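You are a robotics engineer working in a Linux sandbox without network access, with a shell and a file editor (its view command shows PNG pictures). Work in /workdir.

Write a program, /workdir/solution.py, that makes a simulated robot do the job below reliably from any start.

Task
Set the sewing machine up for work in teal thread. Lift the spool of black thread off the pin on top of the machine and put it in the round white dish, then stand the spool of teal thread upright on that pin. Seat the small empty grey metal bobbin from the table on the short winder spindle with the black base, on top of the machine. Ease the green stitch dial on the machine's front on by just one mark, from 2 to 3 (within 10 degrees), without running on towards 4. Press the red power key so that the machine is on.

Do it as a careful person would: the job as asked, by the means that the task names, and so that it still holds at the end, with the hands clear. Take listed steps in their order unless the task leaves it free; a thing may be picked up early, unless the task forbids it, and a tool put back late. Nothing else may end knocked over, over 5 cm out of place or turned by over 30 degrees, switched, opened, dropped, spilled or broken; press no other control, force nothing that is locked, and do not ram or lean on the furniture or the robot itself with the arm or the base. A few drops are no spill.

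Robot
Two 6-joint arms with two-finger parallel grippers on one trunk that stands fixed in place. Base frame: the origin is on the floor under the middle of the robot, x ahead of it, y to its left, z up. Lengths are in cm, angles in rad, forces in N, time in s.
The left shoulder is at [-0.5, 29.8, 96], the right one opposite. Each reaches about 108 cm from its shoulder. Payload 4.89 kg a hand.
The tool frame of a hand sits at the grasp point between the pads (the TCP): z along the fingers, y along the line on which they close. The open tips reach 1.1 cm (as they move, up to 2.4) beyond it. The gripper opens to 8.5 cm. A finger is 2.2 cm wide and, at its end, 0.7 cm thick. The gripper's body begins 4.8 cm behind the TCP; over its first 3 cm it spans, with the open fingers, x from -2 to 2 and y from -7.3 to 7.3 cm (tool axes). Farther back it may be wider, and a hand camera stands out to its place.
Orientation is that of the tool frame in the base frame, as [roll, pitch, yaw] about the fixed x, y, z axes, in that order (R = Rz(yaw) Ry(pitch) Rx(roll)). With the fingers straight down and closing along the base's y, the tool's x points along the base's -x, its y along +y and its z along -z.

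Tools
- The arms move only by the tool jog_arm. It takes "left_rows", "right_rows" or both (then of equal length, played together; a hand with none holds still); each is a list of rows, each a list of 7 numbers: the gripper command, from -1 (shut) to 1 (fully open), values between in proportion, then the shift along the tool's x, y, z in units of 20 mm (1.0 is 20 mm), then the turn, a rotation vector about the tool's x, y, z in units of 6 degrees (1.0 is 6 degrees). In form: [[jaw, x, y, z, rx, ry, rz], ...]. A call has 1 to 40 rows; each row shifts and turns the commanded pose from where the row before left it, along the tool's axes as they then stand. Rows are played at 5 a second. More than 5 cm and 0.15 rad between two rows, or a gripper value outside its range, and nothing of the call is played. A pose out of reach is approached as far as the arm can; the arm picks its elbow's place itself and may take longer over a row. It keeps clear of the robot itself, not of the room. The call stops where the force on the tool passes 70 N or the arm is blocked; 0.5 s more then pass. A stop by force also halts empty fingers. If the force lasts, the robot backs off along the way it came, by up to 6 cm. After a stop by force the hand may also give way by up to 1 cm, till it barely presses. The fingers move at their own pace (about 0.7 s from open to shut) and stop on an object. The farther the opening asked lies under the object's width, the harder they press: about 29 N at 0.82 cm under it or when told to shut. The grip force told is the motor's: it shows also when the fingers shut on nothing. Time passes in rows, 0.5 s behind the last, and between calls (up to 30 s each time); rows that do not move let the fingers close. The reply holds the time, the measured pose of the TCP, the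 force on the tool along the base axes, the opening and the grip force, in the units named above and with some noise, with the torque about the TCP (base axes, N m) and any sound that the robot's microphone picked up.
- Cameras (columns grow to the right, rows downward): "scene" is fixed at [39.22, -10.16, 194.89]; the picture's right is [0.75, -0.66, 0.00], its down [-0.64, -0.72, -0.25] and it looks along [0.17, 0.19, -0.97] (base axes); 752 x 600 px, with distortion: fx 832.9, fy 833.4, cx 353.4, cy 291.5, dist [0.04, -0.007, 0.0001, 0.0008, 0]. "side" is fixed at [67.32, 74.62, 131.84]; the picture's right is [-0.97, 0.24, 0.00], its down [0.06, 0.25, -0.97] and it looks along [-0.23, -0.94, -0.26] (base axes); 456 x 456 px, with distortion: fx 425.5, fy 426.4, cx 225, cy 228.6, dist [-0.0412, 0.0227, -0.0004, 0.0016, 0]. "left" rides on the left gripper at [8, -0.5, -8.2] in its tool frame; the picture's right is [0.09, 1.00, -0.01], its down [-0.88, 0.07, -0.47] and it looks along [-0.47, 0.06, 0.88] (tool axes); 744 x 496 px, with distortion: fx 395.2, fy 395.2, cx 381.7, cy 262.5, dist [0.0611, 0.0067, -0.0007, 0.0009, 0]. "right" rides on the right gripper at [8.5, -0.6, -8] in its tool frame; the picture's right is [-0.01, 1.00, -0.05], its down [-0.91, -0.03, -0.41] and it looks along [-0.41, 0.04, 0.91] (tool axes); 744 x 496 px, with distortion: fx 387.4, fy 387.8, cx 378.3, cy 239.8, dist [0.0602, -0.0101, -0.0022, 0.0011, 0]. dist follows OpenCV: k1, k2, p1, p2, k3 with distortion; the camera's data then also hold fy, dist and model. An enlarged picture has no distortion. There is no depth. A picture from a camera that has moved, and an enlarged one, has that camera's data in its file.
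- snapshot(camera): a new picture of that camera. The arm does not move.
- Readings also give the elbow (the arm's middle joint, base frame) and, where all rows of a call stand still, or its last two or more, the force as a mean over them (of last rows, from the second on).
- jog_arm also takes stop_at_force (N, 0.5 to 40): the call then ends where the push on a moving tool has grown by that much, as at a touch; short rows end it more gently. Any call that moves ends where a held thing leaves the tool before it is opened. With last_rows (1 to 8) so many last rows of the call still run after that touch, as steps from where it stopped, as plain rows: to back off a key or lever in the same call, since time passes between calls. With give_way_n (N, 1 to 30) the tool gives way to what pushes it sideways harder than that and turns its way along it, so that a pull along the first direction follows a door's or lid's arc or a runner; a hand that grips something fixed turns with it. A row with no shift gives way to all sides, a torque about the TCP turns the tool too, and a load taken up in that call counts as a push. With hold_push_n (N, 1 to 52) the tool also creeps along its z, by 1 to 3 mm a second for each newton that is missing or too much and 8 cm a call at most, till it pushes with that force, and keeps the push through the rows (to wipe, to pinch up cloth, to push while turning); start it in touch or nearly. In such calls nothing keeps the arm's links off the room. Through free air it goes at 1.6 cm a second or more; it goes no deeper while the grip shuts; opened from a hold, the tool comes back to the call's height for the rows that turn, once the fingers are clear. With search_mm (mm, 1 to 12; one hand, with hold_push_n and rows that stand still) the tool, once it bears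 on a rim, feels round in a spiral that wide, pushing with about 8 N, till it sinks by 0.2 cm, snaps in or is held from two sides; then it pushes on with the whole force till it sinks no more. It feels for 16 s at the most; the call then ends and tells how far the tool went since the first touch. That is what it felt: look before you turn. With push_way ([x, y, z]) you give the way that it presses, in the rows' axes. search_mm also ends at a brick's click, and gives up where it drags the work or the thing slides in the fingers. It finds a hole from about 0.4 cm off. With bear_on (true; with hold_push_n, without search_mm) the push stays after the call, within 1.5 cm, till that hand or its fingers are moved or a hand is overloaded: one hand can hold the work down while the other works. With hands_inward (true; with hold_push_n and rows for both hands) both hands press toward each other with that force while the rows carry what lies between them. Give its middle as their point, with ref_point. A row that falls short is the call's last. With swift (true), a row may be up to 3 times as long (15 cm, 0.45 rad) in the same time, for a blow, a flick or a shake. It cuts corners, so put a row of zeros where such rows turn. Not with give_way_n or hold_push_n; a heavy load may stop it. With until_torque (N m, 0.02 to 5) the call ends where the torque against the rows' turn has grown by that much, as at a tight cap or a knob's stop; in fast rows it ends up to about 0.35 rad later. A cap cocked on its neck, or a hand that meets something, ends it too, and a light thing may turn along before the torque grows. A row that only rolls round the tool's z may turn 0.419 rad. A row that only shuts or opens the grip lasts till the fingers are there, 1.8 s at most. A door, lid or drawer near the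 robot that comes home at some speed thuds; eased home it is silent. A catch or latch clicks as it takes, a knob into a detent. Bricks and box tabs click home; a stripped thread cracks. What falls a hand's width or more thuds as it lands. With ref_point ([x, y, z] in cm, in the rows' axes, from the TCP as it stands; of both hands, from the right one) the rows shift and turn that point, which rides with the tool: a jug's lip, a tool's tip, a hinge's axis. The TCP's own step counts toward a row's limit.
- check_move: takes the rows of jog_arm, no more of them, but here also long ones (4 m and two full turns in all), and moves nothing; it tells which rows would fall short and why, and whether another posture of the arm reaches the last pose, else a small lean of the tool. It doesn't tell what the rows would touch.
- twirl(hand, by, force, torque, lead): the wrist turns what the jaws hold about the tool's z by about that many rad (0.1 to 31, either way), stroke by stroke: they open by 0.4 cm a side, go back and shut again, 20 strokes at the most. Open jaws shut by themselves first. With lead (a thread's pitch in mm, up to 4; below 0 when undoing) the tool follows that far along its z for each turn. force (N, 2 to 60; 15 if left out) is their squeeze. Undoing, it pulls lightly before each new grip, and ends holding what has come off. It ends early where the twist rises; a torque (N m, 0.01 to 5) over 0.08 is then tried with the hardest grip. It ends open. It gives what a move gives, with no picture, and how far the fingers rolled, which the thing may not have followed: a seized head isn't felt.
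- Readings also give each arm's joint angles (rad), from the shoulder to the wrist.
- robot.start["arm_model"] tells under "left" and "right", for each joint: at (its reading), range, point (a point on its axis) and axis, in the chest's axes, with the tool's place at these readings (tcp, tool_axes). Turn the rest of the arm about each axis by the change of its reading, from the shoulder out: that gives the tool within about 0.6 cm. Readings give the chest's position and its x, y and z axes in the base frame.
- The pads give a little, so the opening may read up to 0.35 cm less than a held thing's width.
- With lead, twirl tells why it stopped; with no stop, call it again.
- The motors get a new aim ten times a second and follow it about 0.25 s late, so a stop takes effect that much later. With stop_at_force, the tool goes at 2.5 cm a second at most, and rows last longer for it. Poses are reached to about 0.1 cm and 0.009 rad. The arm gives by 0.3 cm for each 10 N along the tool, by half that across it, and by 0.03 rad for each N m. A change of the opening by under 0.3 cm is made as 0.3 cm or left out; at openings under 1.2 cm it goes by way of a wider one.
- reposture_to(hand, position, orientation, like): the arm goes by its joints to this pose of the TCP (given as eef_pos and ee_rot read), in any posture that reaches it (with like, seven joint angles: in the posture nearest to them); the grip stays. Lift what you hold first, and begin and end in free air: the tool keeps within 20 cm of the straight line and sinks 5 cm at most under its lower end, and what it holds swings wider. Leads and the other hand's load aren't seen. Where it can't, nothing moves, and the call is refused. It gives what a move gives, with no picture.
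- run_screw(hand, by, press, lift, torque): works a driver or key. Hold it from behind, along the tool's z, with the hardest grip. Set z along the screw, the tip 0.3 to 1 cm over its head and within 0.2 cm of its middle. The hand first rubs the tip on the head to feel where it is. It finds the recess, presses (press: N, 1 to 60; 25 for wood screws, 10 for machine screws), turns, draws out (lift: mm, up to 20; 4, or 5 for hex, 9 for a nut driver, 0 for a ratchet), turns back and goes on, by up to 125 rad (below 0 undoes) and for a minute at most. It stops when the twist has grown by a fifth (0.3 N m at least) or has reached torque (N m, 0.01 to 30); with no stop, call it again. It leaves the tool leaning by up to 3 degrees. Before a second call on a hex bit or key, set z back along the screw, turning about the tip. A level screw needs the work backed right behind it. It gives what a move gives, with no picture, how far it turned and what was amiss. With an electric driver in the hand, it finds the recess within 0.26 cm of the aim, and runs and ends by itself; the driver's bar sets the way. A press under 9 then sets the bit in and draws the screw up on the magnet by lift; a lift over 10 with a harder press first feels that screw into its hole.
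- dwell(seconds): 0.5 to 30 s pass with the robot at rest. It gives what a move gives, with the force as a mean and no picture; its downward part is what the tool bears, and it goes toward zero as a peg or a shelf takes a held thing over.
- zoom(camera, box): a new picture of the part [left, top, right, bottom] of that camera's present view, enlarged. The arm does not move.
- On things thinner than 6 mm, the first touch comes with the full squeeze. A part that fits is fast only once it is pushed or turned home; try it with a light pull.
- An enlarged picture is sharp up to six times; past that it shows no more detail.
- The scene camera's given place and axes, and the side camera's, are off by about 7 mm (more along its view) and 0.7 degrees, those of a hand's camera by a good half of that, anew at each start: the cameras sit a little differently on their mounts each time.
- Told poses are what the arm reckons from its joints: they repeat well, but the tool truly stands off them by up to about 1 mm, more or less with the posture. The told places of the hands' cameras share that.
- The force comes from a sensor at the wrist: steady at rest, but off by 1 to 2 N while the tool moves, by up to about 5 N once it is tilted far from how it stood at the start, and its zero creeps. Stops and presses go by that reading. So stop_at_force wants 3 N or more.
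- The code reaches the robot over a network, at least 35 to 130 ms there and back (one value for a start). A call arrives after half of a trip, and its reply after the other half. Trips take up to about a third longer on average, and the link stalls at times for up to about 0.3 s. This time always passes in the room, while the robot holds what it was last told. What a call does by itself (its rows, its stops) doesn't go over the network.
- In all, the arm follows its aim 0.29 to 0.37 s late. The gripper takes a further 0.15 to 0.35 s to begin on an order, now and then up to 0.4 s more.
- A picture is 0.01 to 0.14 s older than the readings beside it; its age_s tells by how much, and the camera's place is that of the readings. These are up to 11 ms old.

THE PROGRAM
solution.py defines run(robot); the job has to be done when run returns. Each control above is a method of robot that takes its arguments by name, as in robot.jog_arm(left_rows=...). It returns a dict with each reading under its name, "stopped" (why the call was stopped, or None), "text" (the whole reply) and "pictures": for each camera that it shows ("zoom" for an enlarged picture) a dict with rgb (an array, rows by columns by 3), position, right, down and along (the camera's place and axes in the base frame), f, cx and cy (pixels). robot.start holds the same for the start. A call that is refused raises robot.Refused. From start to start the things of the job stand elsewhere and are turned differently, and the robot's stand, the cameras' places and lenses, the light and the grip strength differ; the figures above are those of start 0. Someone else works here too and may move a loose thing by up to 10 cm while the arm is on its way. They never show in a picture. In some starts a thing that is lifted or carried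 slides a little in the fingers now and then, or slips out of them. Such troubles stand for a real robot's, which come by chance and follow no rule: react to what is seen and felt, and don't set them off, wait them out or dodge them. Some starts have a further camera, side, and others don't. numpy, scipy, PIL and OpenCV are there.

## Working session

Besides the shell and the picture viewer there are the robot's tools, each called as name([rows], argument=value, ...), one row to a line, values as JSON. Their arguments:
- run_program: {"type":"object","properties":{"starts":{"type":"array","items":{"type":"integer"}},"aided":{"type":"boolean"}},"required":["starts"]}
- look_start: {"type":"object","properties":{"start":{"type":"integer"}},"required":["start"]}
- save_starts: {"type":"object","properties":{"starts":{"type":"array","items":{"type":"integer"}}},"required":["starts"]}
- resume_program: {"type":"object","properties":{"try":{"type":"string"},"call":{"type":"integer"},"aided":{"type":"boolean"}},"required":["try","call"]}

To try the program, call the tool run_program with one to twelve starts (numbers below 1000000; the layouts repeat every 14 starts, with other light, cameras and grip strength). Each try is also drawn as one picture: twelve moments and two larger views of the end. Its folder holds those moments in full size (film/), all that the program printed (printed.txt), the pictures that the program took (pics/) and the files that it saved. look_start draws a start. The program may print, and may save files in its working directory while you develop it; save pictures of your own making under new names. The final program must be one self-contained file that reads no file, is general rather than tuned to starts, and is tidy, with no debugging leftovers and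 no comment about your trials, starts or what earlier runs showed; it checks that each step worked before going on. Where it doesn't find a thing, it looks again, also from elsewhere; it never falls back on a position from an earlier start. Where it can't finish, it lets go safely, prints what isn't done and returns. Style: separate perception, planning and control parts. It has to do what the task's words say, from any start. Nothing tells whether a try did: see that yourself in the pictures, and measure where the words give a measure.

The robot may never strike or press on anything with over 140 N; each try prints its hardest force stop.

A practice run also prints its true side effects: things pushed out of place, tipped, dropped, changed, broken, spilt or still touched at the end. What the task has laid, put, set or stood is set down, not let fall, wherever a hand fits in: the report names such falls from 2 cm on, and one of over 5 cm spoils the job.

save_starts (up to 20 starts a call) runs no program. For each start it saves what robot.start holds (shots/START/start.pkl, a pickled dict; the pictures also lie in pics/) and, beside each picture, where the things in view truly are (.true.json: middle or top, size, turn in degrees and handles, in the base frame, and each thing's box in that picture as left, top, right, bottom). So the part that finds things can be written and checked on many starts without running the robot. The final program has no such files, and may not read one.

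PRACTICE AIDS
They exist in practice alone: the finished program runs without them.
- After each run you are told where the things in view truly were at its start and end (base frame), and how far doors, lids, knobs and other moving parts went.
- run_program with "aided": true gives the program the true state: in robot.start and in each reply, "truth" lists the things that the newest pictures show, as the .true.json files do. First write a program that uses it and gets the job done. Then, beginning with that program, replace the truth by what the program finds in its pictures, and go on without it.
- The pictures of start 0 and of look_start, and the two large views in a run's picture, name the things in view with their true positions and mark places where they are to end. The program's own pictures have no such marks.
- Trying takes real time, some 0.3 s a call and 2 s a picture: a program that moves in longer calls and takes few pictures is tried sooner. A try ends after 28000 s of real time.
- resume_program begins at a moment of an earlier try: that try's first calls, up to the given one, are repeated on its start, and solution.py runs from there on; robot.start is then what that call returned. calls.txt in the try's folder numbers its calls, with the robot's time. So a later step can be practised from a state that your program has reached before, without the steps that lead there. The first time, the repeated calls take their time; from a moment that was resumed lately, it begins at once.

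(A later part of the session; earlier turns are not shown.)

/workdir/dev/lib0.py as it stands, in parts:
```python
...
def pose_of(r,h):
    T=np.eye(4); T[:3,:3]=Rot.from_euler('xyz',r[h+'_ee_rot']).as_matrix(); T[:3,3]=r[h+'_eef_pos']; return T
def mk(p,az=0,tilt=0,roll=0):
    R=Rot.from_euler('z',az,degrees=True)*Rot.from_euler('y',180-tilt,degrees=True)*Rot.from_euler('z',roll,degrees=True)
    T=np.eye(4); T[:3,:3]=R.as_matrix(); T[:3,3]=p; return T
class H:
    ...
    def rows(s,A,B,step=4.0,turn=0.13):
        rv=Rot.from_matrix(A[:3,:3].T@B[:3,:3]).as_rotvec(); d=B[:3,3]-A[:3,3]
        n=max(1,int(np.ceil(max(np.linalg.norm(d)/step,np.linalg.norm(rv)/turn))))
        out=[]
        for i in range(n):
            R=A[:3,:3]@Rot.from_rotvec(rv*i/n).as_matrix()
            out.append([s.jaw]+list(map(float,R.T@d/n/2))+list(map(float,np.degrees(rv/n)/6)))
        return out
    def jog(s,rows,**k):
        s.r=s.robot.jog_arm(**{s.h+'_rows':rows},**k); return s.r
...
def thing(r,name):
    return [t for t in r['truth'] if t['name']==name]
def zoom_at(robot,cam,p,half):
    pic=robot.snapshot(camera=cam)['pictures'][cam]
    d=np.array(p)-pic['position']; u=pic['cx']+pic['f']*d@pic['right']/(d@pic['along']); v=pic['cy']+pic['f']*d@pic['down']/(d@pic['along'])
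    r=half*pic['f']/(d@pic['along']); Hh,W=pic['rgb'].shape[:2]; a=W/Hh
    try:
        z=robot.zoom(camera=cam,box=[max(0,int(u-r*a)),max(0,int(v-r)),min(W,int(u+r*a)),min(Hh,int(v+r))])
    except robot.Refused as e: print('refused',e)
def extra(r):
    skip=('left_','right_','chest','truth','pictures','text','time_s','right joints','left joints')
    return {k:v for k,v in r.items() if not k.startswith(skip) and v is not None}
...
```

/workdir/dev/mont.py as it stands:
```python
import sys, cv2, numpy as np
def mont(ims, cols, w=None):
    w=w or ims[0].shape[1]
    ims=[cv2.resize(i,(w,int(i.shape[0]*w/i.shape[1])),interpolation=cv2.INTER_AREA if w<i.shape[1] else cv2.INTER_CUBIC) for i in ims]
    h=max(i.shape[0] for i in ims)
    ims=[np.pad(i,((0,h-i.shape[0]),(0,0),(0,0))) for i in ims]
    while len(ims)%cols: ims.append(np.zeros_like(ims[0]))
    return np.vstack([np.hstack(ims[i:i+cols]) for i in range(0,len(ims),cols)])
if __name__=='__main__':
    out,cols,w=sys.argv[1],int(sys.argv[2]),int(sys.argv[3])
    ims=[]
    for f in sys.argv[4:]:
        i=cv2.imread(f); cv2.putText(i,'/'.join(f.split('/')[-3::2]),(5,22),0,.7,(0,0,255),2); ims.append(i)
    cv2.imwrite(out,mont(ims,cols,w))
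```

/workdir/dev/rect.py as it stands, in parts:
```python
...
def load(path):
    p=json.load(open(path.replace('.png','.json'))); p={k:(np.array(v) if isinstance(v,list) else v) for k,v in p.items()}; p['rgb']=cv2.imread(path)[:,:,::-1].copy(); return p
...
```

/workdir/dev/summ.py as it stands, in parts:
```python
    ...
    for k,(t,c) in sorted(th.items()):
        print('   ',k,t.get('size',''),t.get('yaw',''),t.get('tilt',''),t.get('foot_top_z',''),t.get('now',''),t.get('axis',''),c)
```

View /workdir/dev/m1.png

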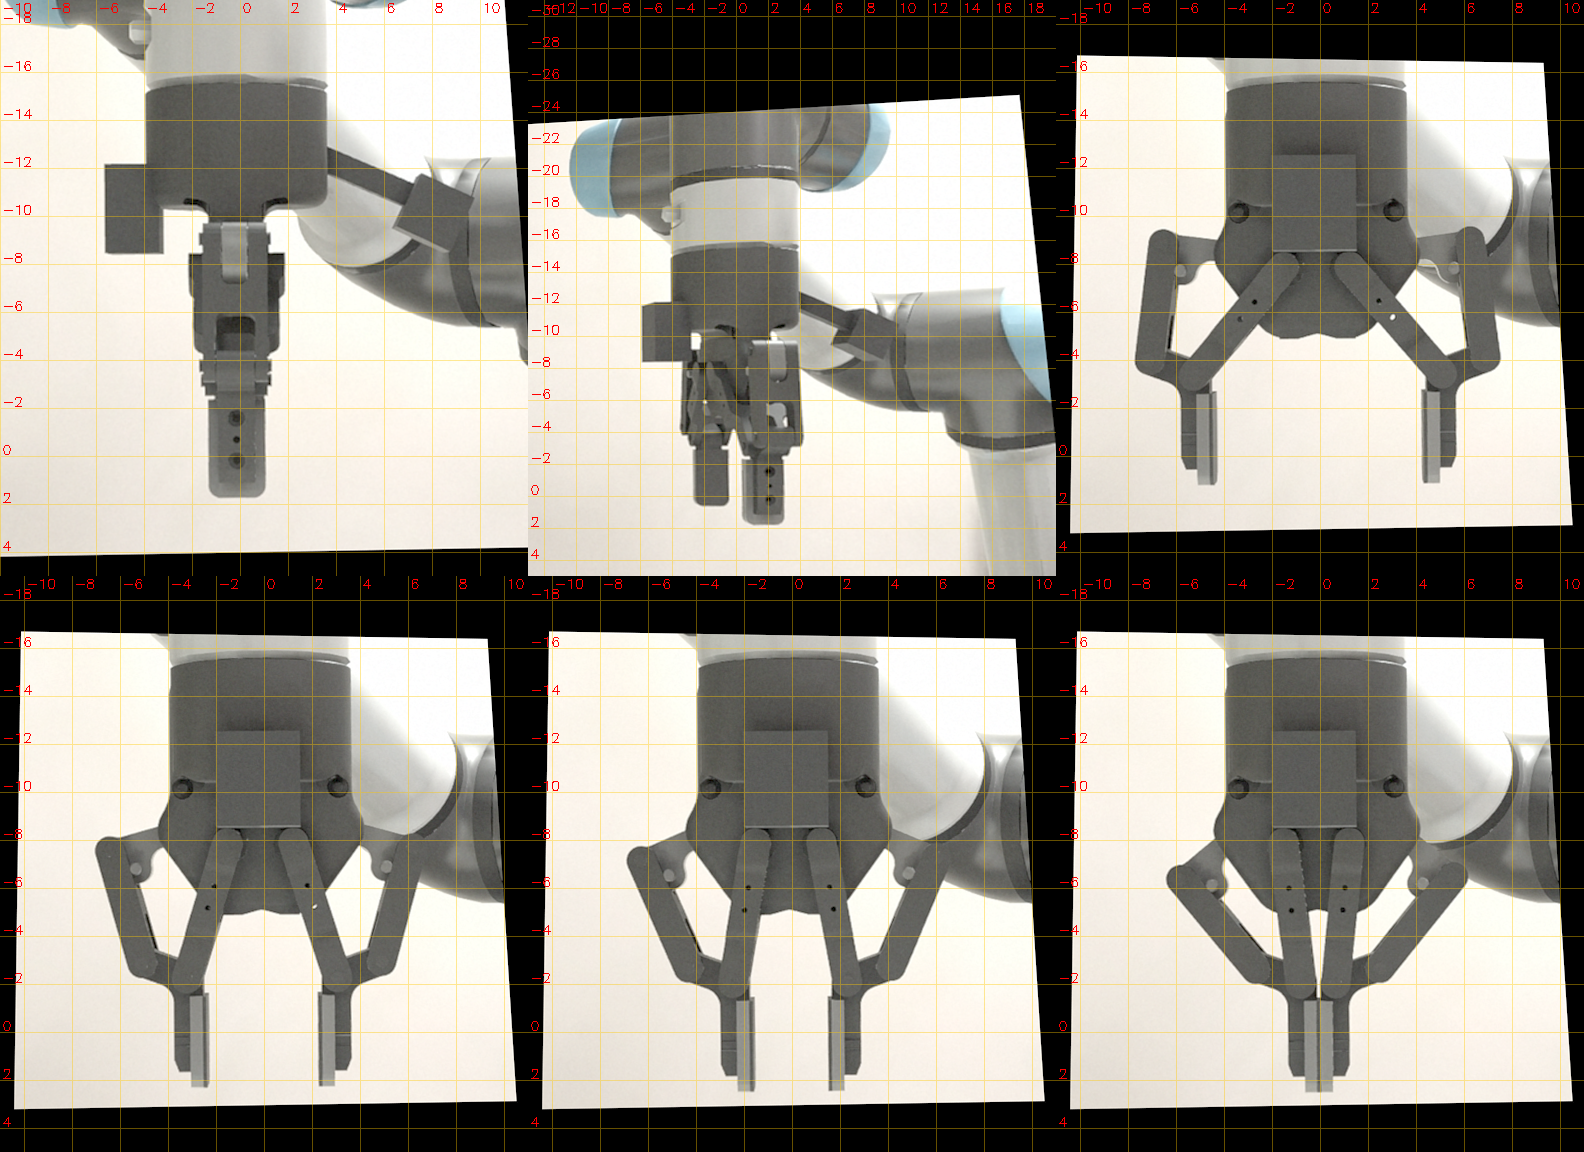

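```bash
cd /workdir && mkdir -p src && cat > src/00_head.py <<'E'
"""Set a sewing machine up for work in teal thread.

The steps: black spool into the dish, teal spool onto the pin, bobbin onto the
winder spindle, stitch dial from 2 to 3, power on.

The file has five parts: geometry, perception, planning, control and the job.
Lengths are in cm, angles in rad and forces in N; poses are 4 x 4 matrices.
"""
import itertools
from collections import namedtuple
from dataclasses import dataclass, replace
from functools import cached_property

import cv2
import numpy as np
from scipy import ndimage
from scipy.spatial.transform import Rotation


class Trouble(Exception):
    """Something was not found, cannot be reached or did not go as planned."""


# =============================================================================
# Geometry
# =============================================================================

X, Y, Z = np.eye(3)
DEG = np.pi / 180


def unit(vectors):
    return vectors / np.maximum(np.linalg.norm(vectors, axis=-1, keepdims=True), 1e-12)


def shift(offset):
    """The pose(s) of a pure shift."""
    offset = np.asarray(offset, float)
    poses = np.tile(np.eye(4), offset.shape[:-1] + (1, 1))
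    poses[..., :3, 3] = offset
    return poses


def turn(axis, angle=1.0):
    """The pose(s) of a pure turn about an axis through the origin."""
    vectors = np.multiply.outer(np.nan_to_num(angle), axis)
    poses = shift(np.zeros_like(vectors))
    matrices = Rotation.from_rotvec(vectors.reshape(-1, 3)).as_matrix()
    poses[..., :3, :3] = matrices.reshape(vectors.shape + (3,))
    return poses


def inverse(pose):
    return np.linalg.inv(pose)


def apply(pose, points):
    """Points of a frame, given in the frame that its pose refers to."""
    return np.asarray(points, float) @ pose[:3, :3].T + pose[:3, 3]


def origin(pose):
    return pose[..., :3, 3]


def turn_vector(pose):
    return Rotation.from_matrix(pose[:3, :3]).as_rotvec()


def gap(first, second):
    """The distance and the angle between two poses."""
    step = inverse(first) @ second
    return np.linalg.norm(origin(step)), np.linalg.norm(turn_vector(step))


def between(first, second, part):
    """The pose that lies a part of the straight way from one pose to another."""
    pose = first @ turn(turn_vector(inverse(first) @ second), part)
    pose[:3, 3] = origin(first) + part * (origin(second) - origin(first))
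    return pose


def pose_from_axes(position, x_axis, y_axis, z_axis):
    pose = shift(position)
    pose[:3, :3] = Rotation.from_matrix(np.column_stack([x_axis, y_axis, z_axis])).as_matrix()
    return pose


def angle_about(axis, first, second):
    """The turn about an axis that brings one direction nearest to another."""
    cosine = np.sum(first * second, -1) - (first @ axis) * (second @ axis)
    return np.arctan2(np.cross(first, second) @ axis, cosine)


def wrap(angle, middle=0.0):
    return (angle - middle + np.pi) % (2 * np.pi) - np.pi + middle


def grid(*ranges):
    """All combinations of the values, one to a row."""
    return np.stack(np.meshgrid(*ranges, indexing="ij"), -1).reshape(-1, len(ranges)).astype(float)


def span(reach, step):
    """Even steps from -reach to reach that include zero."""
    count = int(np.ceil(reach / step - 1e-9))
    return np.arange(-count, count + 1) * step


E
cat > src/20_kin.py <<'E'
# =============================================================================
# Planning: the arms
# =============================================================================

class Kinematics:
    """One arm: a pan joint, three parallel joints and a wrist with two crossing axes."""

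    LIMIT_MARGIN = 0.08
    LEAST_BEND = 0.35  # keeps the elbow and the wrist away from their straight postures

    def __init__(self, model, chest):
        self.used = [i for i, axis in enumerate(model["axis"]) if any(axis)]
        self.limits = np.array(model["range"], float)[self.used]
        self.points = apply(chest, np.array(model["point"])[self.used])
        self.axes = unit(np.array(model["axis"])[self.used] @ chest[:3, :3].T)
        tool = chest @ pose_from_axes(model["tcp"], *model["tool_axes"])
        to_zero = self.links(-np.array(model["at"])[self.used])
        self.points = np.array([apply(link, point) for link, point in zip(to_zero, self.points)])
        self.axes = np.array([link[:3, :3] @ axis for link, axis in zip(to_zero, self.axes)])
        self.tool = to_zero[-1] @ tool

    def joint(self, index, angle):
        point = self.points[index]
        return shift(point) @ turn(self.axes[index], angle) @ shift(-point)

    def links(self, angles):
        """How each link has moved from the zero posture."""
        steps = (self.joint(i, angles[..., i]) for i in range(6))
        return list(itertools.accumulate(steps, np.matmul))

    def forward(self, angles):
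        return self.links(angles)[-1] @ self.tool

    def solve(self, tools):
        """Joint angles (elbow up) for an array of tool poses; NaN where out of reach."""
        points, axes = self.points, self.axes
        across = axes[1]
        moved = tools @ inverse(self.tool)
        wrist = moved[:, :3, :3] @ points[5] + origin(moved) - points[0]
        sine = (points[5] - points[0]) @ across / np.linalg.norm(np.cross(axes[0], wrist), axis=1)
        ahead = np.sign(np.cross(across, axes[0]) @ X)
        pan = wrap(angle_about(axes[0], across, wrist) + ahead * np.arccos(np.clip(sine, -1, 1)))

        moved = self.joint(0, -pan) @ moved
        roll_axis = moved[:, :3, :3] @ axes[5]
        swing = np.arccos(np.clip(roll_axis @ across * np.sign(axes[5] @ across), -1, 1))
        pitch = angle_about(across, turn(axes[4], swing)[:, :3, :3] @ axes[5], roll_axis)
        rest = turn(axes[4], -swing) @ turn(across, -pitch) @ moved
        roll = angle_about(axes[5], axes[4], rest[:, :3, :3] @ axes[4])

        moved = moved @ self.joint(5, -roll) @ self.joint(4, -swing)
        in_plane = np.eye(3) - np.outer(across, across)
        reach = (moved[:, :3, :3] @ points[3] + origin(moved) - points[1]) @ in_plane
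        upper, fore = (points[2] - points[1]) @ in_plane, (points[3] - points[2]) @ in_plane
        cosine = (np.sum(reach ** 2, 1) - upper @ upper - fore @ fore) / (2 * upper @ fore)
        elbow = np.arccos(np.clip(cosine, -1, 1))
        lift = angle_about(across, upper + turn(axes[2], elbow)[:, :3, :3] @ fore, reach)
        nod = (pitch - lift - elbow * np.sign(axes[2] @ across)) * np.sign(axes[3] @ across)

        angles = np.column_stack([pan, lift, elbow, wrap(nod, self.limits[3].mean()), swing, roll])
        inside = np.minimum(angles - self.limits[:, 0], self.limits[:, 1] - angles).min(1)
        bend = np.minimum(elbow, np.minimum(swing, np.pi - swing))
        angles[(inside < self.LIMIT_MARGIN) | (bend < self.LEAST_BEND) | (abs(sine) > 0.6)] = np.nan
        return angles

    def spheres(self, angles):
        """Spheres that cover the forearm and the wrist: centres for each posture, and radii."""
        links = self.links(angles)
        elbow, first, second, third = (
            links[i][:, :3, :3] @ self.points[i] + origin(links[i]) for i in range(2, 6))
        tubes = [(elbow, first, np.linspace(0.2, 1.0, 9)),
                 (first, second, np.linspace(-0.17, 1.0, 5)),
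                 (second, third, np.linspace(-0.22, 0.7, 4))]
        centres = np.stack([a + part * (b - a) for a, b, parts in tubes for part in parts], 1)
        return centres, np.full(centres.shape[1], 4.6)


E
python3 - <<'E'
import pickle
exec(open('src/00_head.py').read()+open('src/20_kin.py').read())
np.set_printoptions(precision=3,suppress=True,linewidth=200)
import sys; sys.path.insert(0,'dev')
from lib0 import pose_of, mk
for s in (0,8,3):
  d=pickle.load(open(f'shots/{s}/start.pkl','rb'))
  for h in('right','left'):
    K=Kinematics(d['arm_model'][h],pose_from_axes(d['chest position'],*d['chest axes']))
    q=K.solve(pose_of(d,h)[None]); print(q,d[h+'_joint angles'])
    rng=np.random.default_rng(0); Q=rng.uniform([-1,-.5,.4,0,.4,-2.9],[1,1,2.5,4.5,2.7,2.9],(1000,6))
    Q2=K.solve(K.forward(Q)); print(np.nanmax(abs(Q2-Q)),np.isnan(Q2[:,0]).mean(), (abs(Q2-Q).max(1)>.02).mean())
d=pickle.load(open(f'shots/0/start.pkl','rb'));K=Kinematics(d['arm_model']['right'],pose_from_axes(d['chest position'],*d['chest axes']))
print(K.points,K.axes,K.tool)
print(K.forward(np.array([0.705, 0.525, 2.124, 3.988, 2.257, 0.145]))-mk([53.2,-4.4,103.6],0,80))
print(K.forward(np.array([0.147, 0.45,  1.009, 1.447, 1.129, -1.6]))-mk([ 69.03,  -8.65, 116.6 ],100,25))
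E
P=runs/005_start0/pics; python3 dev/mont.py dev/m1.png 2 744 $P/113_left.png $P/115_left.png
```

```text
[[nan nan nan nan nan nan]] [0.335, -0.215, 0.0, 1.26, 1.044, 1.571, 0.335]
0.9484159866479858 0.398 0.594
[[ 0.242 -0.16   1.263  1.103  1.571  0.243]] [0.487, -0.059, 0.0, 1.176, 1.117, 1.571, 0.489]
0.9475518935387979 0.398 0.594
[[ 0.197 -0.191  1.252  1.061  1.573  0.198]] [0.456, -0.086, 0.0, 1.166, 1.08, 1.573, 0.456]
0.9473402118115817 0.398 0.594
[[-0.435 -0.332  1.461  1.129  1.57  -0.436]] [-0.145, -0.215, 0.0, 1.382, 1.168, 1.571, -0.145]
0.9471970622410741 0.398 0.594
[[ 0.102 -0.33   1.486  1.156  1.569  0.1  ]] [0.387, -0.215, 0.0, 1.408, 1.194, 1.569, 0.386]
0.9470825929856468 0.398 0.594
[[ 0.148 -0.264  1.374  1.111  1.572  0.147]] [0.419, -0.155, 0.0, 1.293, 1.14, 1.571, 0.419]
0.9472915337817471 0.398 0.594
[[  6.011 -41.997  95.99 ]
 [  6.    -28.195  95.99 ]
 [  6.01  -41.298 138.49 ]
 [  6.012 -41.292 177.692]
 [  6.008 -28.595 177.692]
 [ 16.004 -18.583 177.687]] [[ 0.     0.     1.   ]
 [-0.001  1.    -0.   ]
 [-0.001  1.    -0.   ]
 [ 0.001 -1.     0.   ]
 [-1.    -0.001  0.   ]
 [-0.001  1.    -0.   ]] [[ -1.      0.     -0.001  15.992]
 [ -0.001   0.      1.     -4.383]
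 [  0.      1.     -0.    177.686]
 [  0.      0.      0.      1.   ]]
[[-0.004 -0.007 -0.001  0.017]
 [-0.004 -0.     0.006  0.066]
 [ 0.001 -0.003 -0.004  0.051]
 [ 0.     0.     0.     0.   ]]
[[-0.001 -0.    -0.    -0.056]
 [ 0.002  0.001  0.005  0.014]
 [-0.005 -0.     0.002  0.023]
 [ 0.     0.     0.     0.   ]]
```

View /workdir/dev/m1.png

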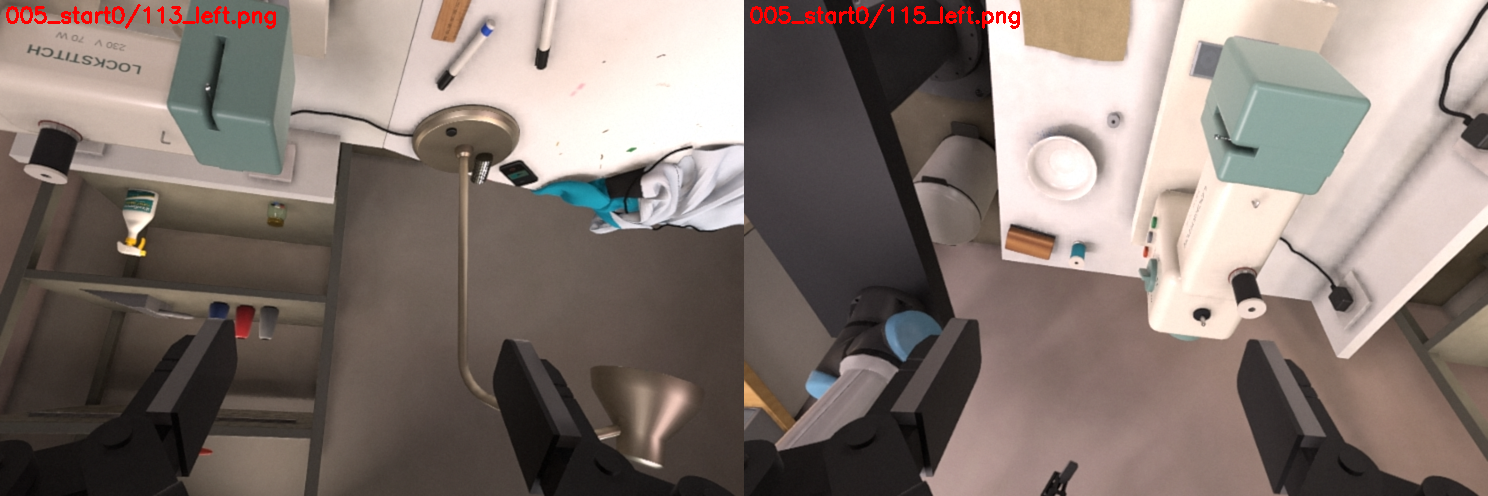

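```bash
cd /workdir && python3 - <<'E'
s=open('src/20_kin.py').read()
s=s.replace("""        self.tool = to_zero[-1] @ tool
""","""        self.tool = to_zero[-1] @ tool
        # The last joint's point is moved to where the wrist's two axes cross.
        self.points[5] += self.axes[5] * ((self.points[4] - self.points[5]) @ self.axes[5])
""")
open('src/20_kin.py','w').write(s)
import pickle
exec(open('src/00_head.py').read()+open('src/20_kin.py').read())
np.set_printoptions(precision=3,suppress=True,linewidth=200)
import sys; sys.path.insert(0,'dev')
from lib0 import pose_of, mk
for s in (0,8):
  d=pickle.load(open(f'shots/{s}/start.pkl','rb'))
  for h in('right','left'):
    K=Kinematics(d['arm_model'][h],pose_from_axes(d['chest position'],*d['chest axes']))
    q=K.solve(pose_of(d,h)[None]); print(q,d[h+'_joint angles'])
    rng=np.random.default_rng(0); Q=rng.uniform([-1,-.5,.4,0,.4,-2.9],[1,1,2.5,4.5,2.7,2.9],(1000,6))
    Q2=K.solve(K.forward(Q)); print(np.nanmax(abs(Q2-Q)),np.isnan(Q2[:,0]).mean(), (abs(Q2-Q).max(1)>.02).mean())
# machine parts relative to the winder, from truth
import json,glob,collections
rel=collections.defaultdict(list)
for s in range(14):
    th={}
    for s2 in (s,s+14,s+28):
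      for f in glob.glob(f'shots/{s2}/pics/*.true.json'):
        for t in json.load(open(f))['things']: th[t['name']+('c' if 'centre' in t else 't')]=t
    w=np.array(th['bobbin winder spindlet']['top']); a=th['stitch length dialc']['axis']; yaw=np.arctan2(a[1],a[0])*.7+.3*np.radians(th['spool pint']['yaw']+90)
    Mi=inverse(shift(w)@turn(Z,yaw))
    for n,t in th.items():
        for k in('centre','top','pivot'):
            if k in t: rel[n+k].append(apply(Mi,t[k]))
        if 'handles' in t: rel[n+'h'].append(apply(Mi,t['handles'][0]))
        if 'foot_top_z' in t: rel[n+'ft'].append(np.r_[np.array(t['foot_top_z'])-w[2],t['size']])
for k,v in sorted(rel.items()): print(k,len(v),np.mean(v,0),np.std(v,0))
E
cat > dev/survey_tail.py <<'E'
def campose(p):
    T=np.eye(4); T[:3,:3]=np.c_[p['right'],p['down'],p['along']]; T[:3,3]=p['position']; return T
def run(robot):
    s=robot.start
    R=H(robot,'right'); L=H(robot,'left')
    K=Kinematics(s['arm_model']['right'],pose_from_axes(s['chest position'],*s['chest axes']))
    M={h:np.linalg.inv(pose_of(s,h))@campose(s['pictures'][h]) for h in('left','right')}
    pin=np.array(thing(s,'spool pin')[0]['top']); wd=np.array(thing(s,'bobbin winder spindle')[0]['top'])
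    dial=np.array(thing(s,'stitch length dial')[0]['centre']); key=np.array(thing(s,'sewing machine power key')[0]['centre'])
    bob=np.array(thing(s,'empty bobbin')[0]['centre']); teal=min((np.array(t['centre']) for t in thing(s,'spool of thread')),key=lambda p:p[2])
    dish=np.array(thing(s,'sorting dish')[0]['top'])
    def go(A,T):
        q=K.solve(np.array([A.C,T]))
        if np.isnan(q).any(): print('unreachable'); return
        n=int(max(abs(q[1]-q[0]))/.1)+1; rows=[]
        for P in list(K.forward(np.linspace(q[0],q[1],n+1))[1:-1])+[T]:
            rows+=A.rows(A.C,P); A.C=P
        rows+=[[A.jaw,0,0,0,0,0,0]]*2
        for i in range(0,len(rows),40): A.jog(rows[i:i+40])
        print(np.round(A.T[:3,3]-T[:3,3],2),np.round(gap(A.T,T),3),extra(A.r))
    def look(A,p,az,tilt,d,roll=0):
        T=mk([0,0,0],az,tilt,roll); C=T@M[A.h]; T[:3,3]=p-C[:3,3]-d*C[:3,2]; go(A,T); return T
    L.go(mk([25,50,130]))
    for az,t,d in((0,15,20),(45,30,18),(100,25,20),(-50,10,21),(-110,0,21),(40,5,22)):
        T=look(R,wd,az,t,d); zoom_at(robot,'right',wd,2.5); zoom_at(robot,'right',pin+3*Z,3.5)
        for i in range(3): R.go(shift(T[:3,3]-R.T[:3,3])@R.C,rest=1); print('  corrected',np.round(R.T[:3,3]-T[:3,3],2))
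    look(R,wd+[0,0,-12],90,10,42); robot.snapshot(camera='right')
    look(R,wd+[0,-5,-14],80,50,33); robot.snapshot(camera='right')
    look(R,wd+[-6,-3,-12],45,50,33); robot.snapshot(camera='right')
    look(R,dial-4*Z,25,55,22); zoom_at(robot,'right',dial-4*Z,8)
    look(R,dial-4*Z,-5,62,22); zoom_at(robot,'right',dial-4*Z,8)
    look(R,dial-4*Z,-30,35,22); zoom_at(robot,'right',dial-4*Z,8)
    look(R,dial+[0,14,-6],0,55,33); robot.snapshot(camera='right')
    look(R,dish,0,15,24); zoom_at(robot,'right',dish+Z,8)
    look(R,dish,60,0,24); zoom_at(robot,'right',dish+Z,8)
    look(R,bob,40,10,19); zoom_at(robot,'right',bob,2)
    look(R,bob,-20,10,19); zoom_at(robot,'right',bob,2)
    look(R,teal,0,10,20); zoom_at(robot,'right',teal,4)
    look(R,teal,80,10,20); zoom_at(robot,'right',teal,4)
E
cat src/00_head.py src/20_kin.py dev/lib0.py dev/survey_tail.py > solution.py
```

```text
[[ 0.336 -0.215  1.259  1.044  1.571  0.337]] [0.335, -0.215, 0.0, 1.26, 1.044, 1.571, 0.335]
3.360701834490665 0.117 0.001
[[ 0.488 -0.058  1.175  1.116  1.571  0.489]] [0.487, -0.059, 0.0, 1.176, 1.117, 1.571, 0.489]
3.360645605714989 0.117 0.001
[[ 0.455 -0.085  1.164  1.078  1.573  0.456]] [0.456, -0.086, 0.0, 1.166, 1.08, 1.573, 0.456]
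3.360756509668129 0.117 0.001
[[-0.145 -0.215  1.382  1.166  1.57  -0.146]] [-0.145, -0.215, 0.0, 1.382, 1.168, 1.571, -0.145]
3.3605640297114023 0.117 0.001
bobbin coverccentre 1 [ -4.72   24.953 -20.3  ] [0. 0. 0.]
bobbin coverch 1 [ -6.134  24.923 -20.1  ] [0. 0. 0.]
bobbin winder spindlettop 14 [ 0. -0.  0.] [0. 0. 0.]
bobbin winderccentre 13 [ 0. -0.  0.] [0. 0. 0.]
bobbin winderch 13 [ 0.  -0.   0.8] [0. 0. 0.]
empty bobbinccentre 14 [-25.65  10.25 -26.85] [6.45  6.527 0.05 ]
empty bobbincft 14 [-27.429 -26.286   2.1     2.1     1.2  ] [0.045 0.035 0.    0.    0.   ]
handwheelccentre 12 [ 0.317 -7.707 -5.942] [0.041 0.029 0.049]
handwheelch 12 [ 0.32  -7.848 -5.942] [0.042 0.049 0.049]
handwheelcpivot 12 [ 0.307 -6.447 -5.942] [0.035 0.047 0.049]
needle barccentre 1 [ -0.063  24.929 -14.1  ] [0. 0. 0.]
presser foot leverccentre 3 [  1.535  17.978 -12.9  ] [0.041 0.032 0.   ]
presser foot leverch 3 [  1.526  16.943 -13.733] [0.026 0.023 0.047]
presser foot levercpivot 3 [  1.509  19.719 -11.4  ] [0.052 0.044 0.   ]
presser footccentre 1 [  1.122  24.947 -18.   ] [0. 0. 0.]
reverse keyccentre 2 [ -6.617  -0.142 -15.25 ] [0.019 0.039 0.05 ]
reverse keych 2 [ -6.966  -0.162 -15.25 ] [0.032 0.024 0.05 ]
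sew keyccentre 3 [ -6.638   2.879 -15.2  ] [0.003 0.043 0.   ]
sew keych 3 [ -6.937   2.869 -15.2  ] [0.003 0.041 0.   ]
sewing machine power keyccentre 14 [ -6.646  -3.318 -15.236] [0.033 0.044 0.048]
sewing machine power keych 14 [ -6.955  -3.304 -15.236] [0.034 0.05  0.048]
sewing machineccentre 2 [  0.005  12.993 -11.1  ] [0.064 0.007 0.   ]
sewing machinecft 2 [-27.4   5.2  39.   17.   32.6] [0. 0. 0. 0. 0.]
sorting dishttop 14 [-23.387   1.755 -26.721] [3.564 3.5   0.041]
spool of threadccentre 14 [-13.292 -10.525 -24.929] [9.329 5.992 0.045]
spool of threadcft 14 [-27.429 -22.429   3.1     3.1     5.   ] [0.045 0.045 0.    0.    0.   ]
spool pinttop 14 [2.515 7.994 0.171] [0.048 0.042 0.045]
stitch length dialccentre 14 [-6.979 -0.205 -6.636] [0.038 0.046 0.048]
stitch length dialch 14 [-7.63  -0.201 -6.636] [0.043 0.038 0.048]
stitch length dialcpivot 14 [-6.328 -0.203 -6.636] [0.045 0.043 0.048]
take-up leverccentre 13 [-4.009 23.66  -1.831] [0.051 0.04  0.046]
```

run_program(starts=[0], aided=true)

```text
start 0: the program ran to its end; ended at 100 s after 84 calls; force stops 0; side effects: none; picture: runs/006_start0/film.png
truly, at the start (base frame, cm): spool of thread middle [71.3, 3.1, 109.9], turned -94.0 degrees; sorting dish top [46.5, 1.1, 80.5], turned 172.0 degrees; spool of thread middle [49.3, -18.1, 82.3], turned 20.0 degrees; spool pin top [71.3, 3.1, 107.4], turned -94.0 degrees; empty bobbin middle [54.3, 9.1, 80.3], turned -126.0 degrees; bobbin winder spindle top [68.2, -4.7, 107.2], turned -94.0 degrees; stitch length dial middle [61.2, -4.4, 100.6], turned to -30.0 degrees (shut -90.0, open 90.0); sewing machine power key middle [61.3, -7.5, 92.0], slid to -0.0 (shut 0.0, open 0.3); take-up lever middle [66.0, 19.2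, 105.4], slid to 0.01 (shut 0.0, open 5.0); bobbin winder middle [68.2, -4.7, 107.2], slid to 0.0 (shut 0.0, open 1.2)
truly, at the end (base frame, cm): spool of thread middle [71.3, 3.1, 109.9], turned -94.0 degrees; sorting dish top [46.5, 1.1, 80.5], turned 172.0 degrees; spool of thread middle [49.3, -18.1, 82.3], turned 20.0 degrees; spool pin top [71.3, 3.1, 107.4], turned -94.0 degrees; empty bobbin middle [54.3, 9.1, 80.3], turned -126.0 degrees; bobbin winder spindle top [68.2, -4.7, 107.2], turned -94.0 degrees; stitch length dial middle [61.2, -4.4, 100.6], turned to -30.0 degrees (shut -90.0, open 90.0); sewing machine power key middle [61.3, -7.5, 92.0], slid to -0.0 (shut 0.0, open 0.3); felt dusting block middle [39.7, -17.1, 81.1], turned -14.0 degrees; reverse key middle [61.6, -4.3, 92.0], slid to -0.0 (shut 0.0, open 0.3); handwheel middle [67.9, -12.4, 101.3], turned to -0.0 degrees (shut 0.0, open 360.0); sew key middle [61.8, -1.3, 92.0], slid to -0.0 (shut 0.0, open 0.3); sorting dish middle [46.5, 1.1, 81.6], turned 172.0 degrees; bobbin tray middle [72.6, -19.1, 80.6], turned -4.0 degrees; bobbin winder middle [68.2, -4.7, 107.2], slid to 0.0 (shut 0.0, open 1.2); sewing machine middle [69.2, 8.3, 96.1], turned -94.0 degrees
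truly, parts that move: stitch length dial turns from -90 (shut) to 90 (open) degrees: -30 at the start, -30 to -30 on the way, -30 at the end; sewing machine power key slides from 0 (shut) to 3 (open) mm: -0 at the start, -0 to -0 on the way, -0 at the end; take-up lever slides from 0 (shut) to 50 (open) mm: 0.1 at the start, 0.1 to 0.1 on the way, 0.1 at the end; bobbin winder slides from 0 (shut) to 12 (open) mm: 0 at the start, 0 to 0 on the way, 0 at the end; handwheel turns from 0 (shut) to 360 (open) degrees: -0 at the start, -0 to -0 on the way, -0 at the end; reverse key slides from 0 (shut) to 3 (open) mm: -0 at the start, -0 to -0 on the way, -0 at the end; sew key slides from 0 (shut) to 3 (open) mm: -0 at the start, -0 to -0 on the way, -0 at the end; presser foot lever turns from 0 (shut) to 50 (open) degrees: -0 at the start, -0 to -0 on the way, -0 at the end
-0.  ]
[-0.   -0.03 -0.04] [0.049 0.002] {}
right go [ 69.03  -8.63 116.64] err [-0.   -0.06  0.02] [-0.001  0.001  0.002] [-0.7, -0.2, -0.5] [0.04, -0.11, -0.02] 8.51 {}
  corrected [-0.   -0.04  0.06]
right go [ 69.03  -8.59 116.58] err [-0.   -0.    0.02] [-0.001  0.001  0.002] [0.0, -0.4, -0.8] [0.07, -0.03, 0.01] 8.51 {}
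  corrected [-0.    0.06 -0.  ]
right go [ 69.03  -8.65 116.58] err [-0.    0.05  0.03] [-0.001  0.001  0.002] [-0.3, -0.1, -0.7] [0.03, -0.06, 0.0] 8.51 {}
  corrected [-0.    0.05  0.01]
[ 0.    0.02 -0.01] [0.021 0.003] {}
right go [ 66.77  -3.27 118.17] err [ 0.    0.02 -0.03] [ 0.001 -0.002 -0.001] [0.3, -0.1, 0.0] [0.04, 0.02, 0.0] 8.51 {}
  corrected [ 0.    0.01 -0.01]
right go [ 66.76  -3.28 118.18] err [ 0.01  0.03 -0.04] [ 0.001 -0.002 -0.001] [0.5, -0.3, -0.2] [0.05, 0.05, 0.0] 8.51 {}
  corrected [ 0.    0.01 -0.01]
right go [ 66.76  -3.29 118.19] err [ 0.01  0.04 -0.05] [ 0.001 -0.002 -0.001] [0.1, 0.0, -0.1] [0.02, 0.0, 0.0] 8.51 {}
  corrected [ 0.    0.01 -0.01]
[-0.   -0.04 -0.03] [0.046 0.004] {}
right go [ 68.08  -4.52 118.37] err [-0.02 -0.08 -0.05] [ 0.004 -0.    -0.001] [0.1, 0.1, 0.6] [-0.03, -0.01, 0.0] 8.51 {}
  corrected [-0.01 -0.05 -0.02]
right go [ 68.09  -4.47 118.38] err [ 0.05 -0.05  0.01] [ 0.004 -0.    -0.001] [-0.5, -0.4, -0.1] [0.05, -0.08, 0.01] 8.51 {}
  corrected [0.07 0.03 0.05]
right go [ 68.02  -4.51 118.33] err [ 0.04 -0.07 -0.05] [ 0.004 -0.    -0.001] [-0.3, 0.0, 0.0] [0.01, -0.05, 0.02] 8.51 {}
  corrected [-0.01 -0.03 -0.06]
[ 0.04 -0.07  0.01] [0.079 0.004] {}
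right go [ 67.1   -5.79 119.15] err [-0.   -0.04 -0.08] [-0.002  0.002 -0.001] [0.2, -0.1, -0.3] [0.03, 0.02, 0.03] 8.51 {}
  corrected [-0.05  0.02 -0.09]
right go [ 67.15  -5.81 119.24] err [ 0.02 -0.12 -0.05] [-0.004  0.002 -0.001] [0.2, 0.0, 0.2] [0.01, 0.04, 0.03] 8.51 {}
  corrected [ 0.02 -0.08  0.03]
right go [ 67.12  -5.74 119.21] err [ 0.06 -0.03 -0.02] [-0.004  0.002 -0.001] [0.0, 0.2, -0.1] [-0.02, -0.01, 0.0] 8.51 {}
  corrected [0.03 0.08 0.03]
[ 0.02 -0.05 -0.04] [0.073 0.006] {}
[ 0.02 -0.06  0.01] [0.067 0.002] {}
[ 0.03 -0.11 -0.04] [0.122 0.002] {}
[-0.06 -0.08 -0.  ] [0.1   0.005] {}
[ 0.01 -0.07  0.02] [0.074 0.003] {}
[ 0.02 -0.1  -0.07] [0.127 0.005] {}
[-0.05 -0.1  -0.04] [0.12  0.007] {}
[-0.05 -0.06  0.04] [0.084 0.003] {}
[-0.03 -0.07 -0.09] [0.112 0.005] {}
[-0.04 -0.05 -0.04] [0.076 0.005] {}
[-0.06 -0.06 -0.03] [0.087 0.001] {}
[-0.   -0.02 -0.1 ] [0.097 0.004] {}
[ 0.04 -0.1  -0.11] [0.154 0.002] {}
```

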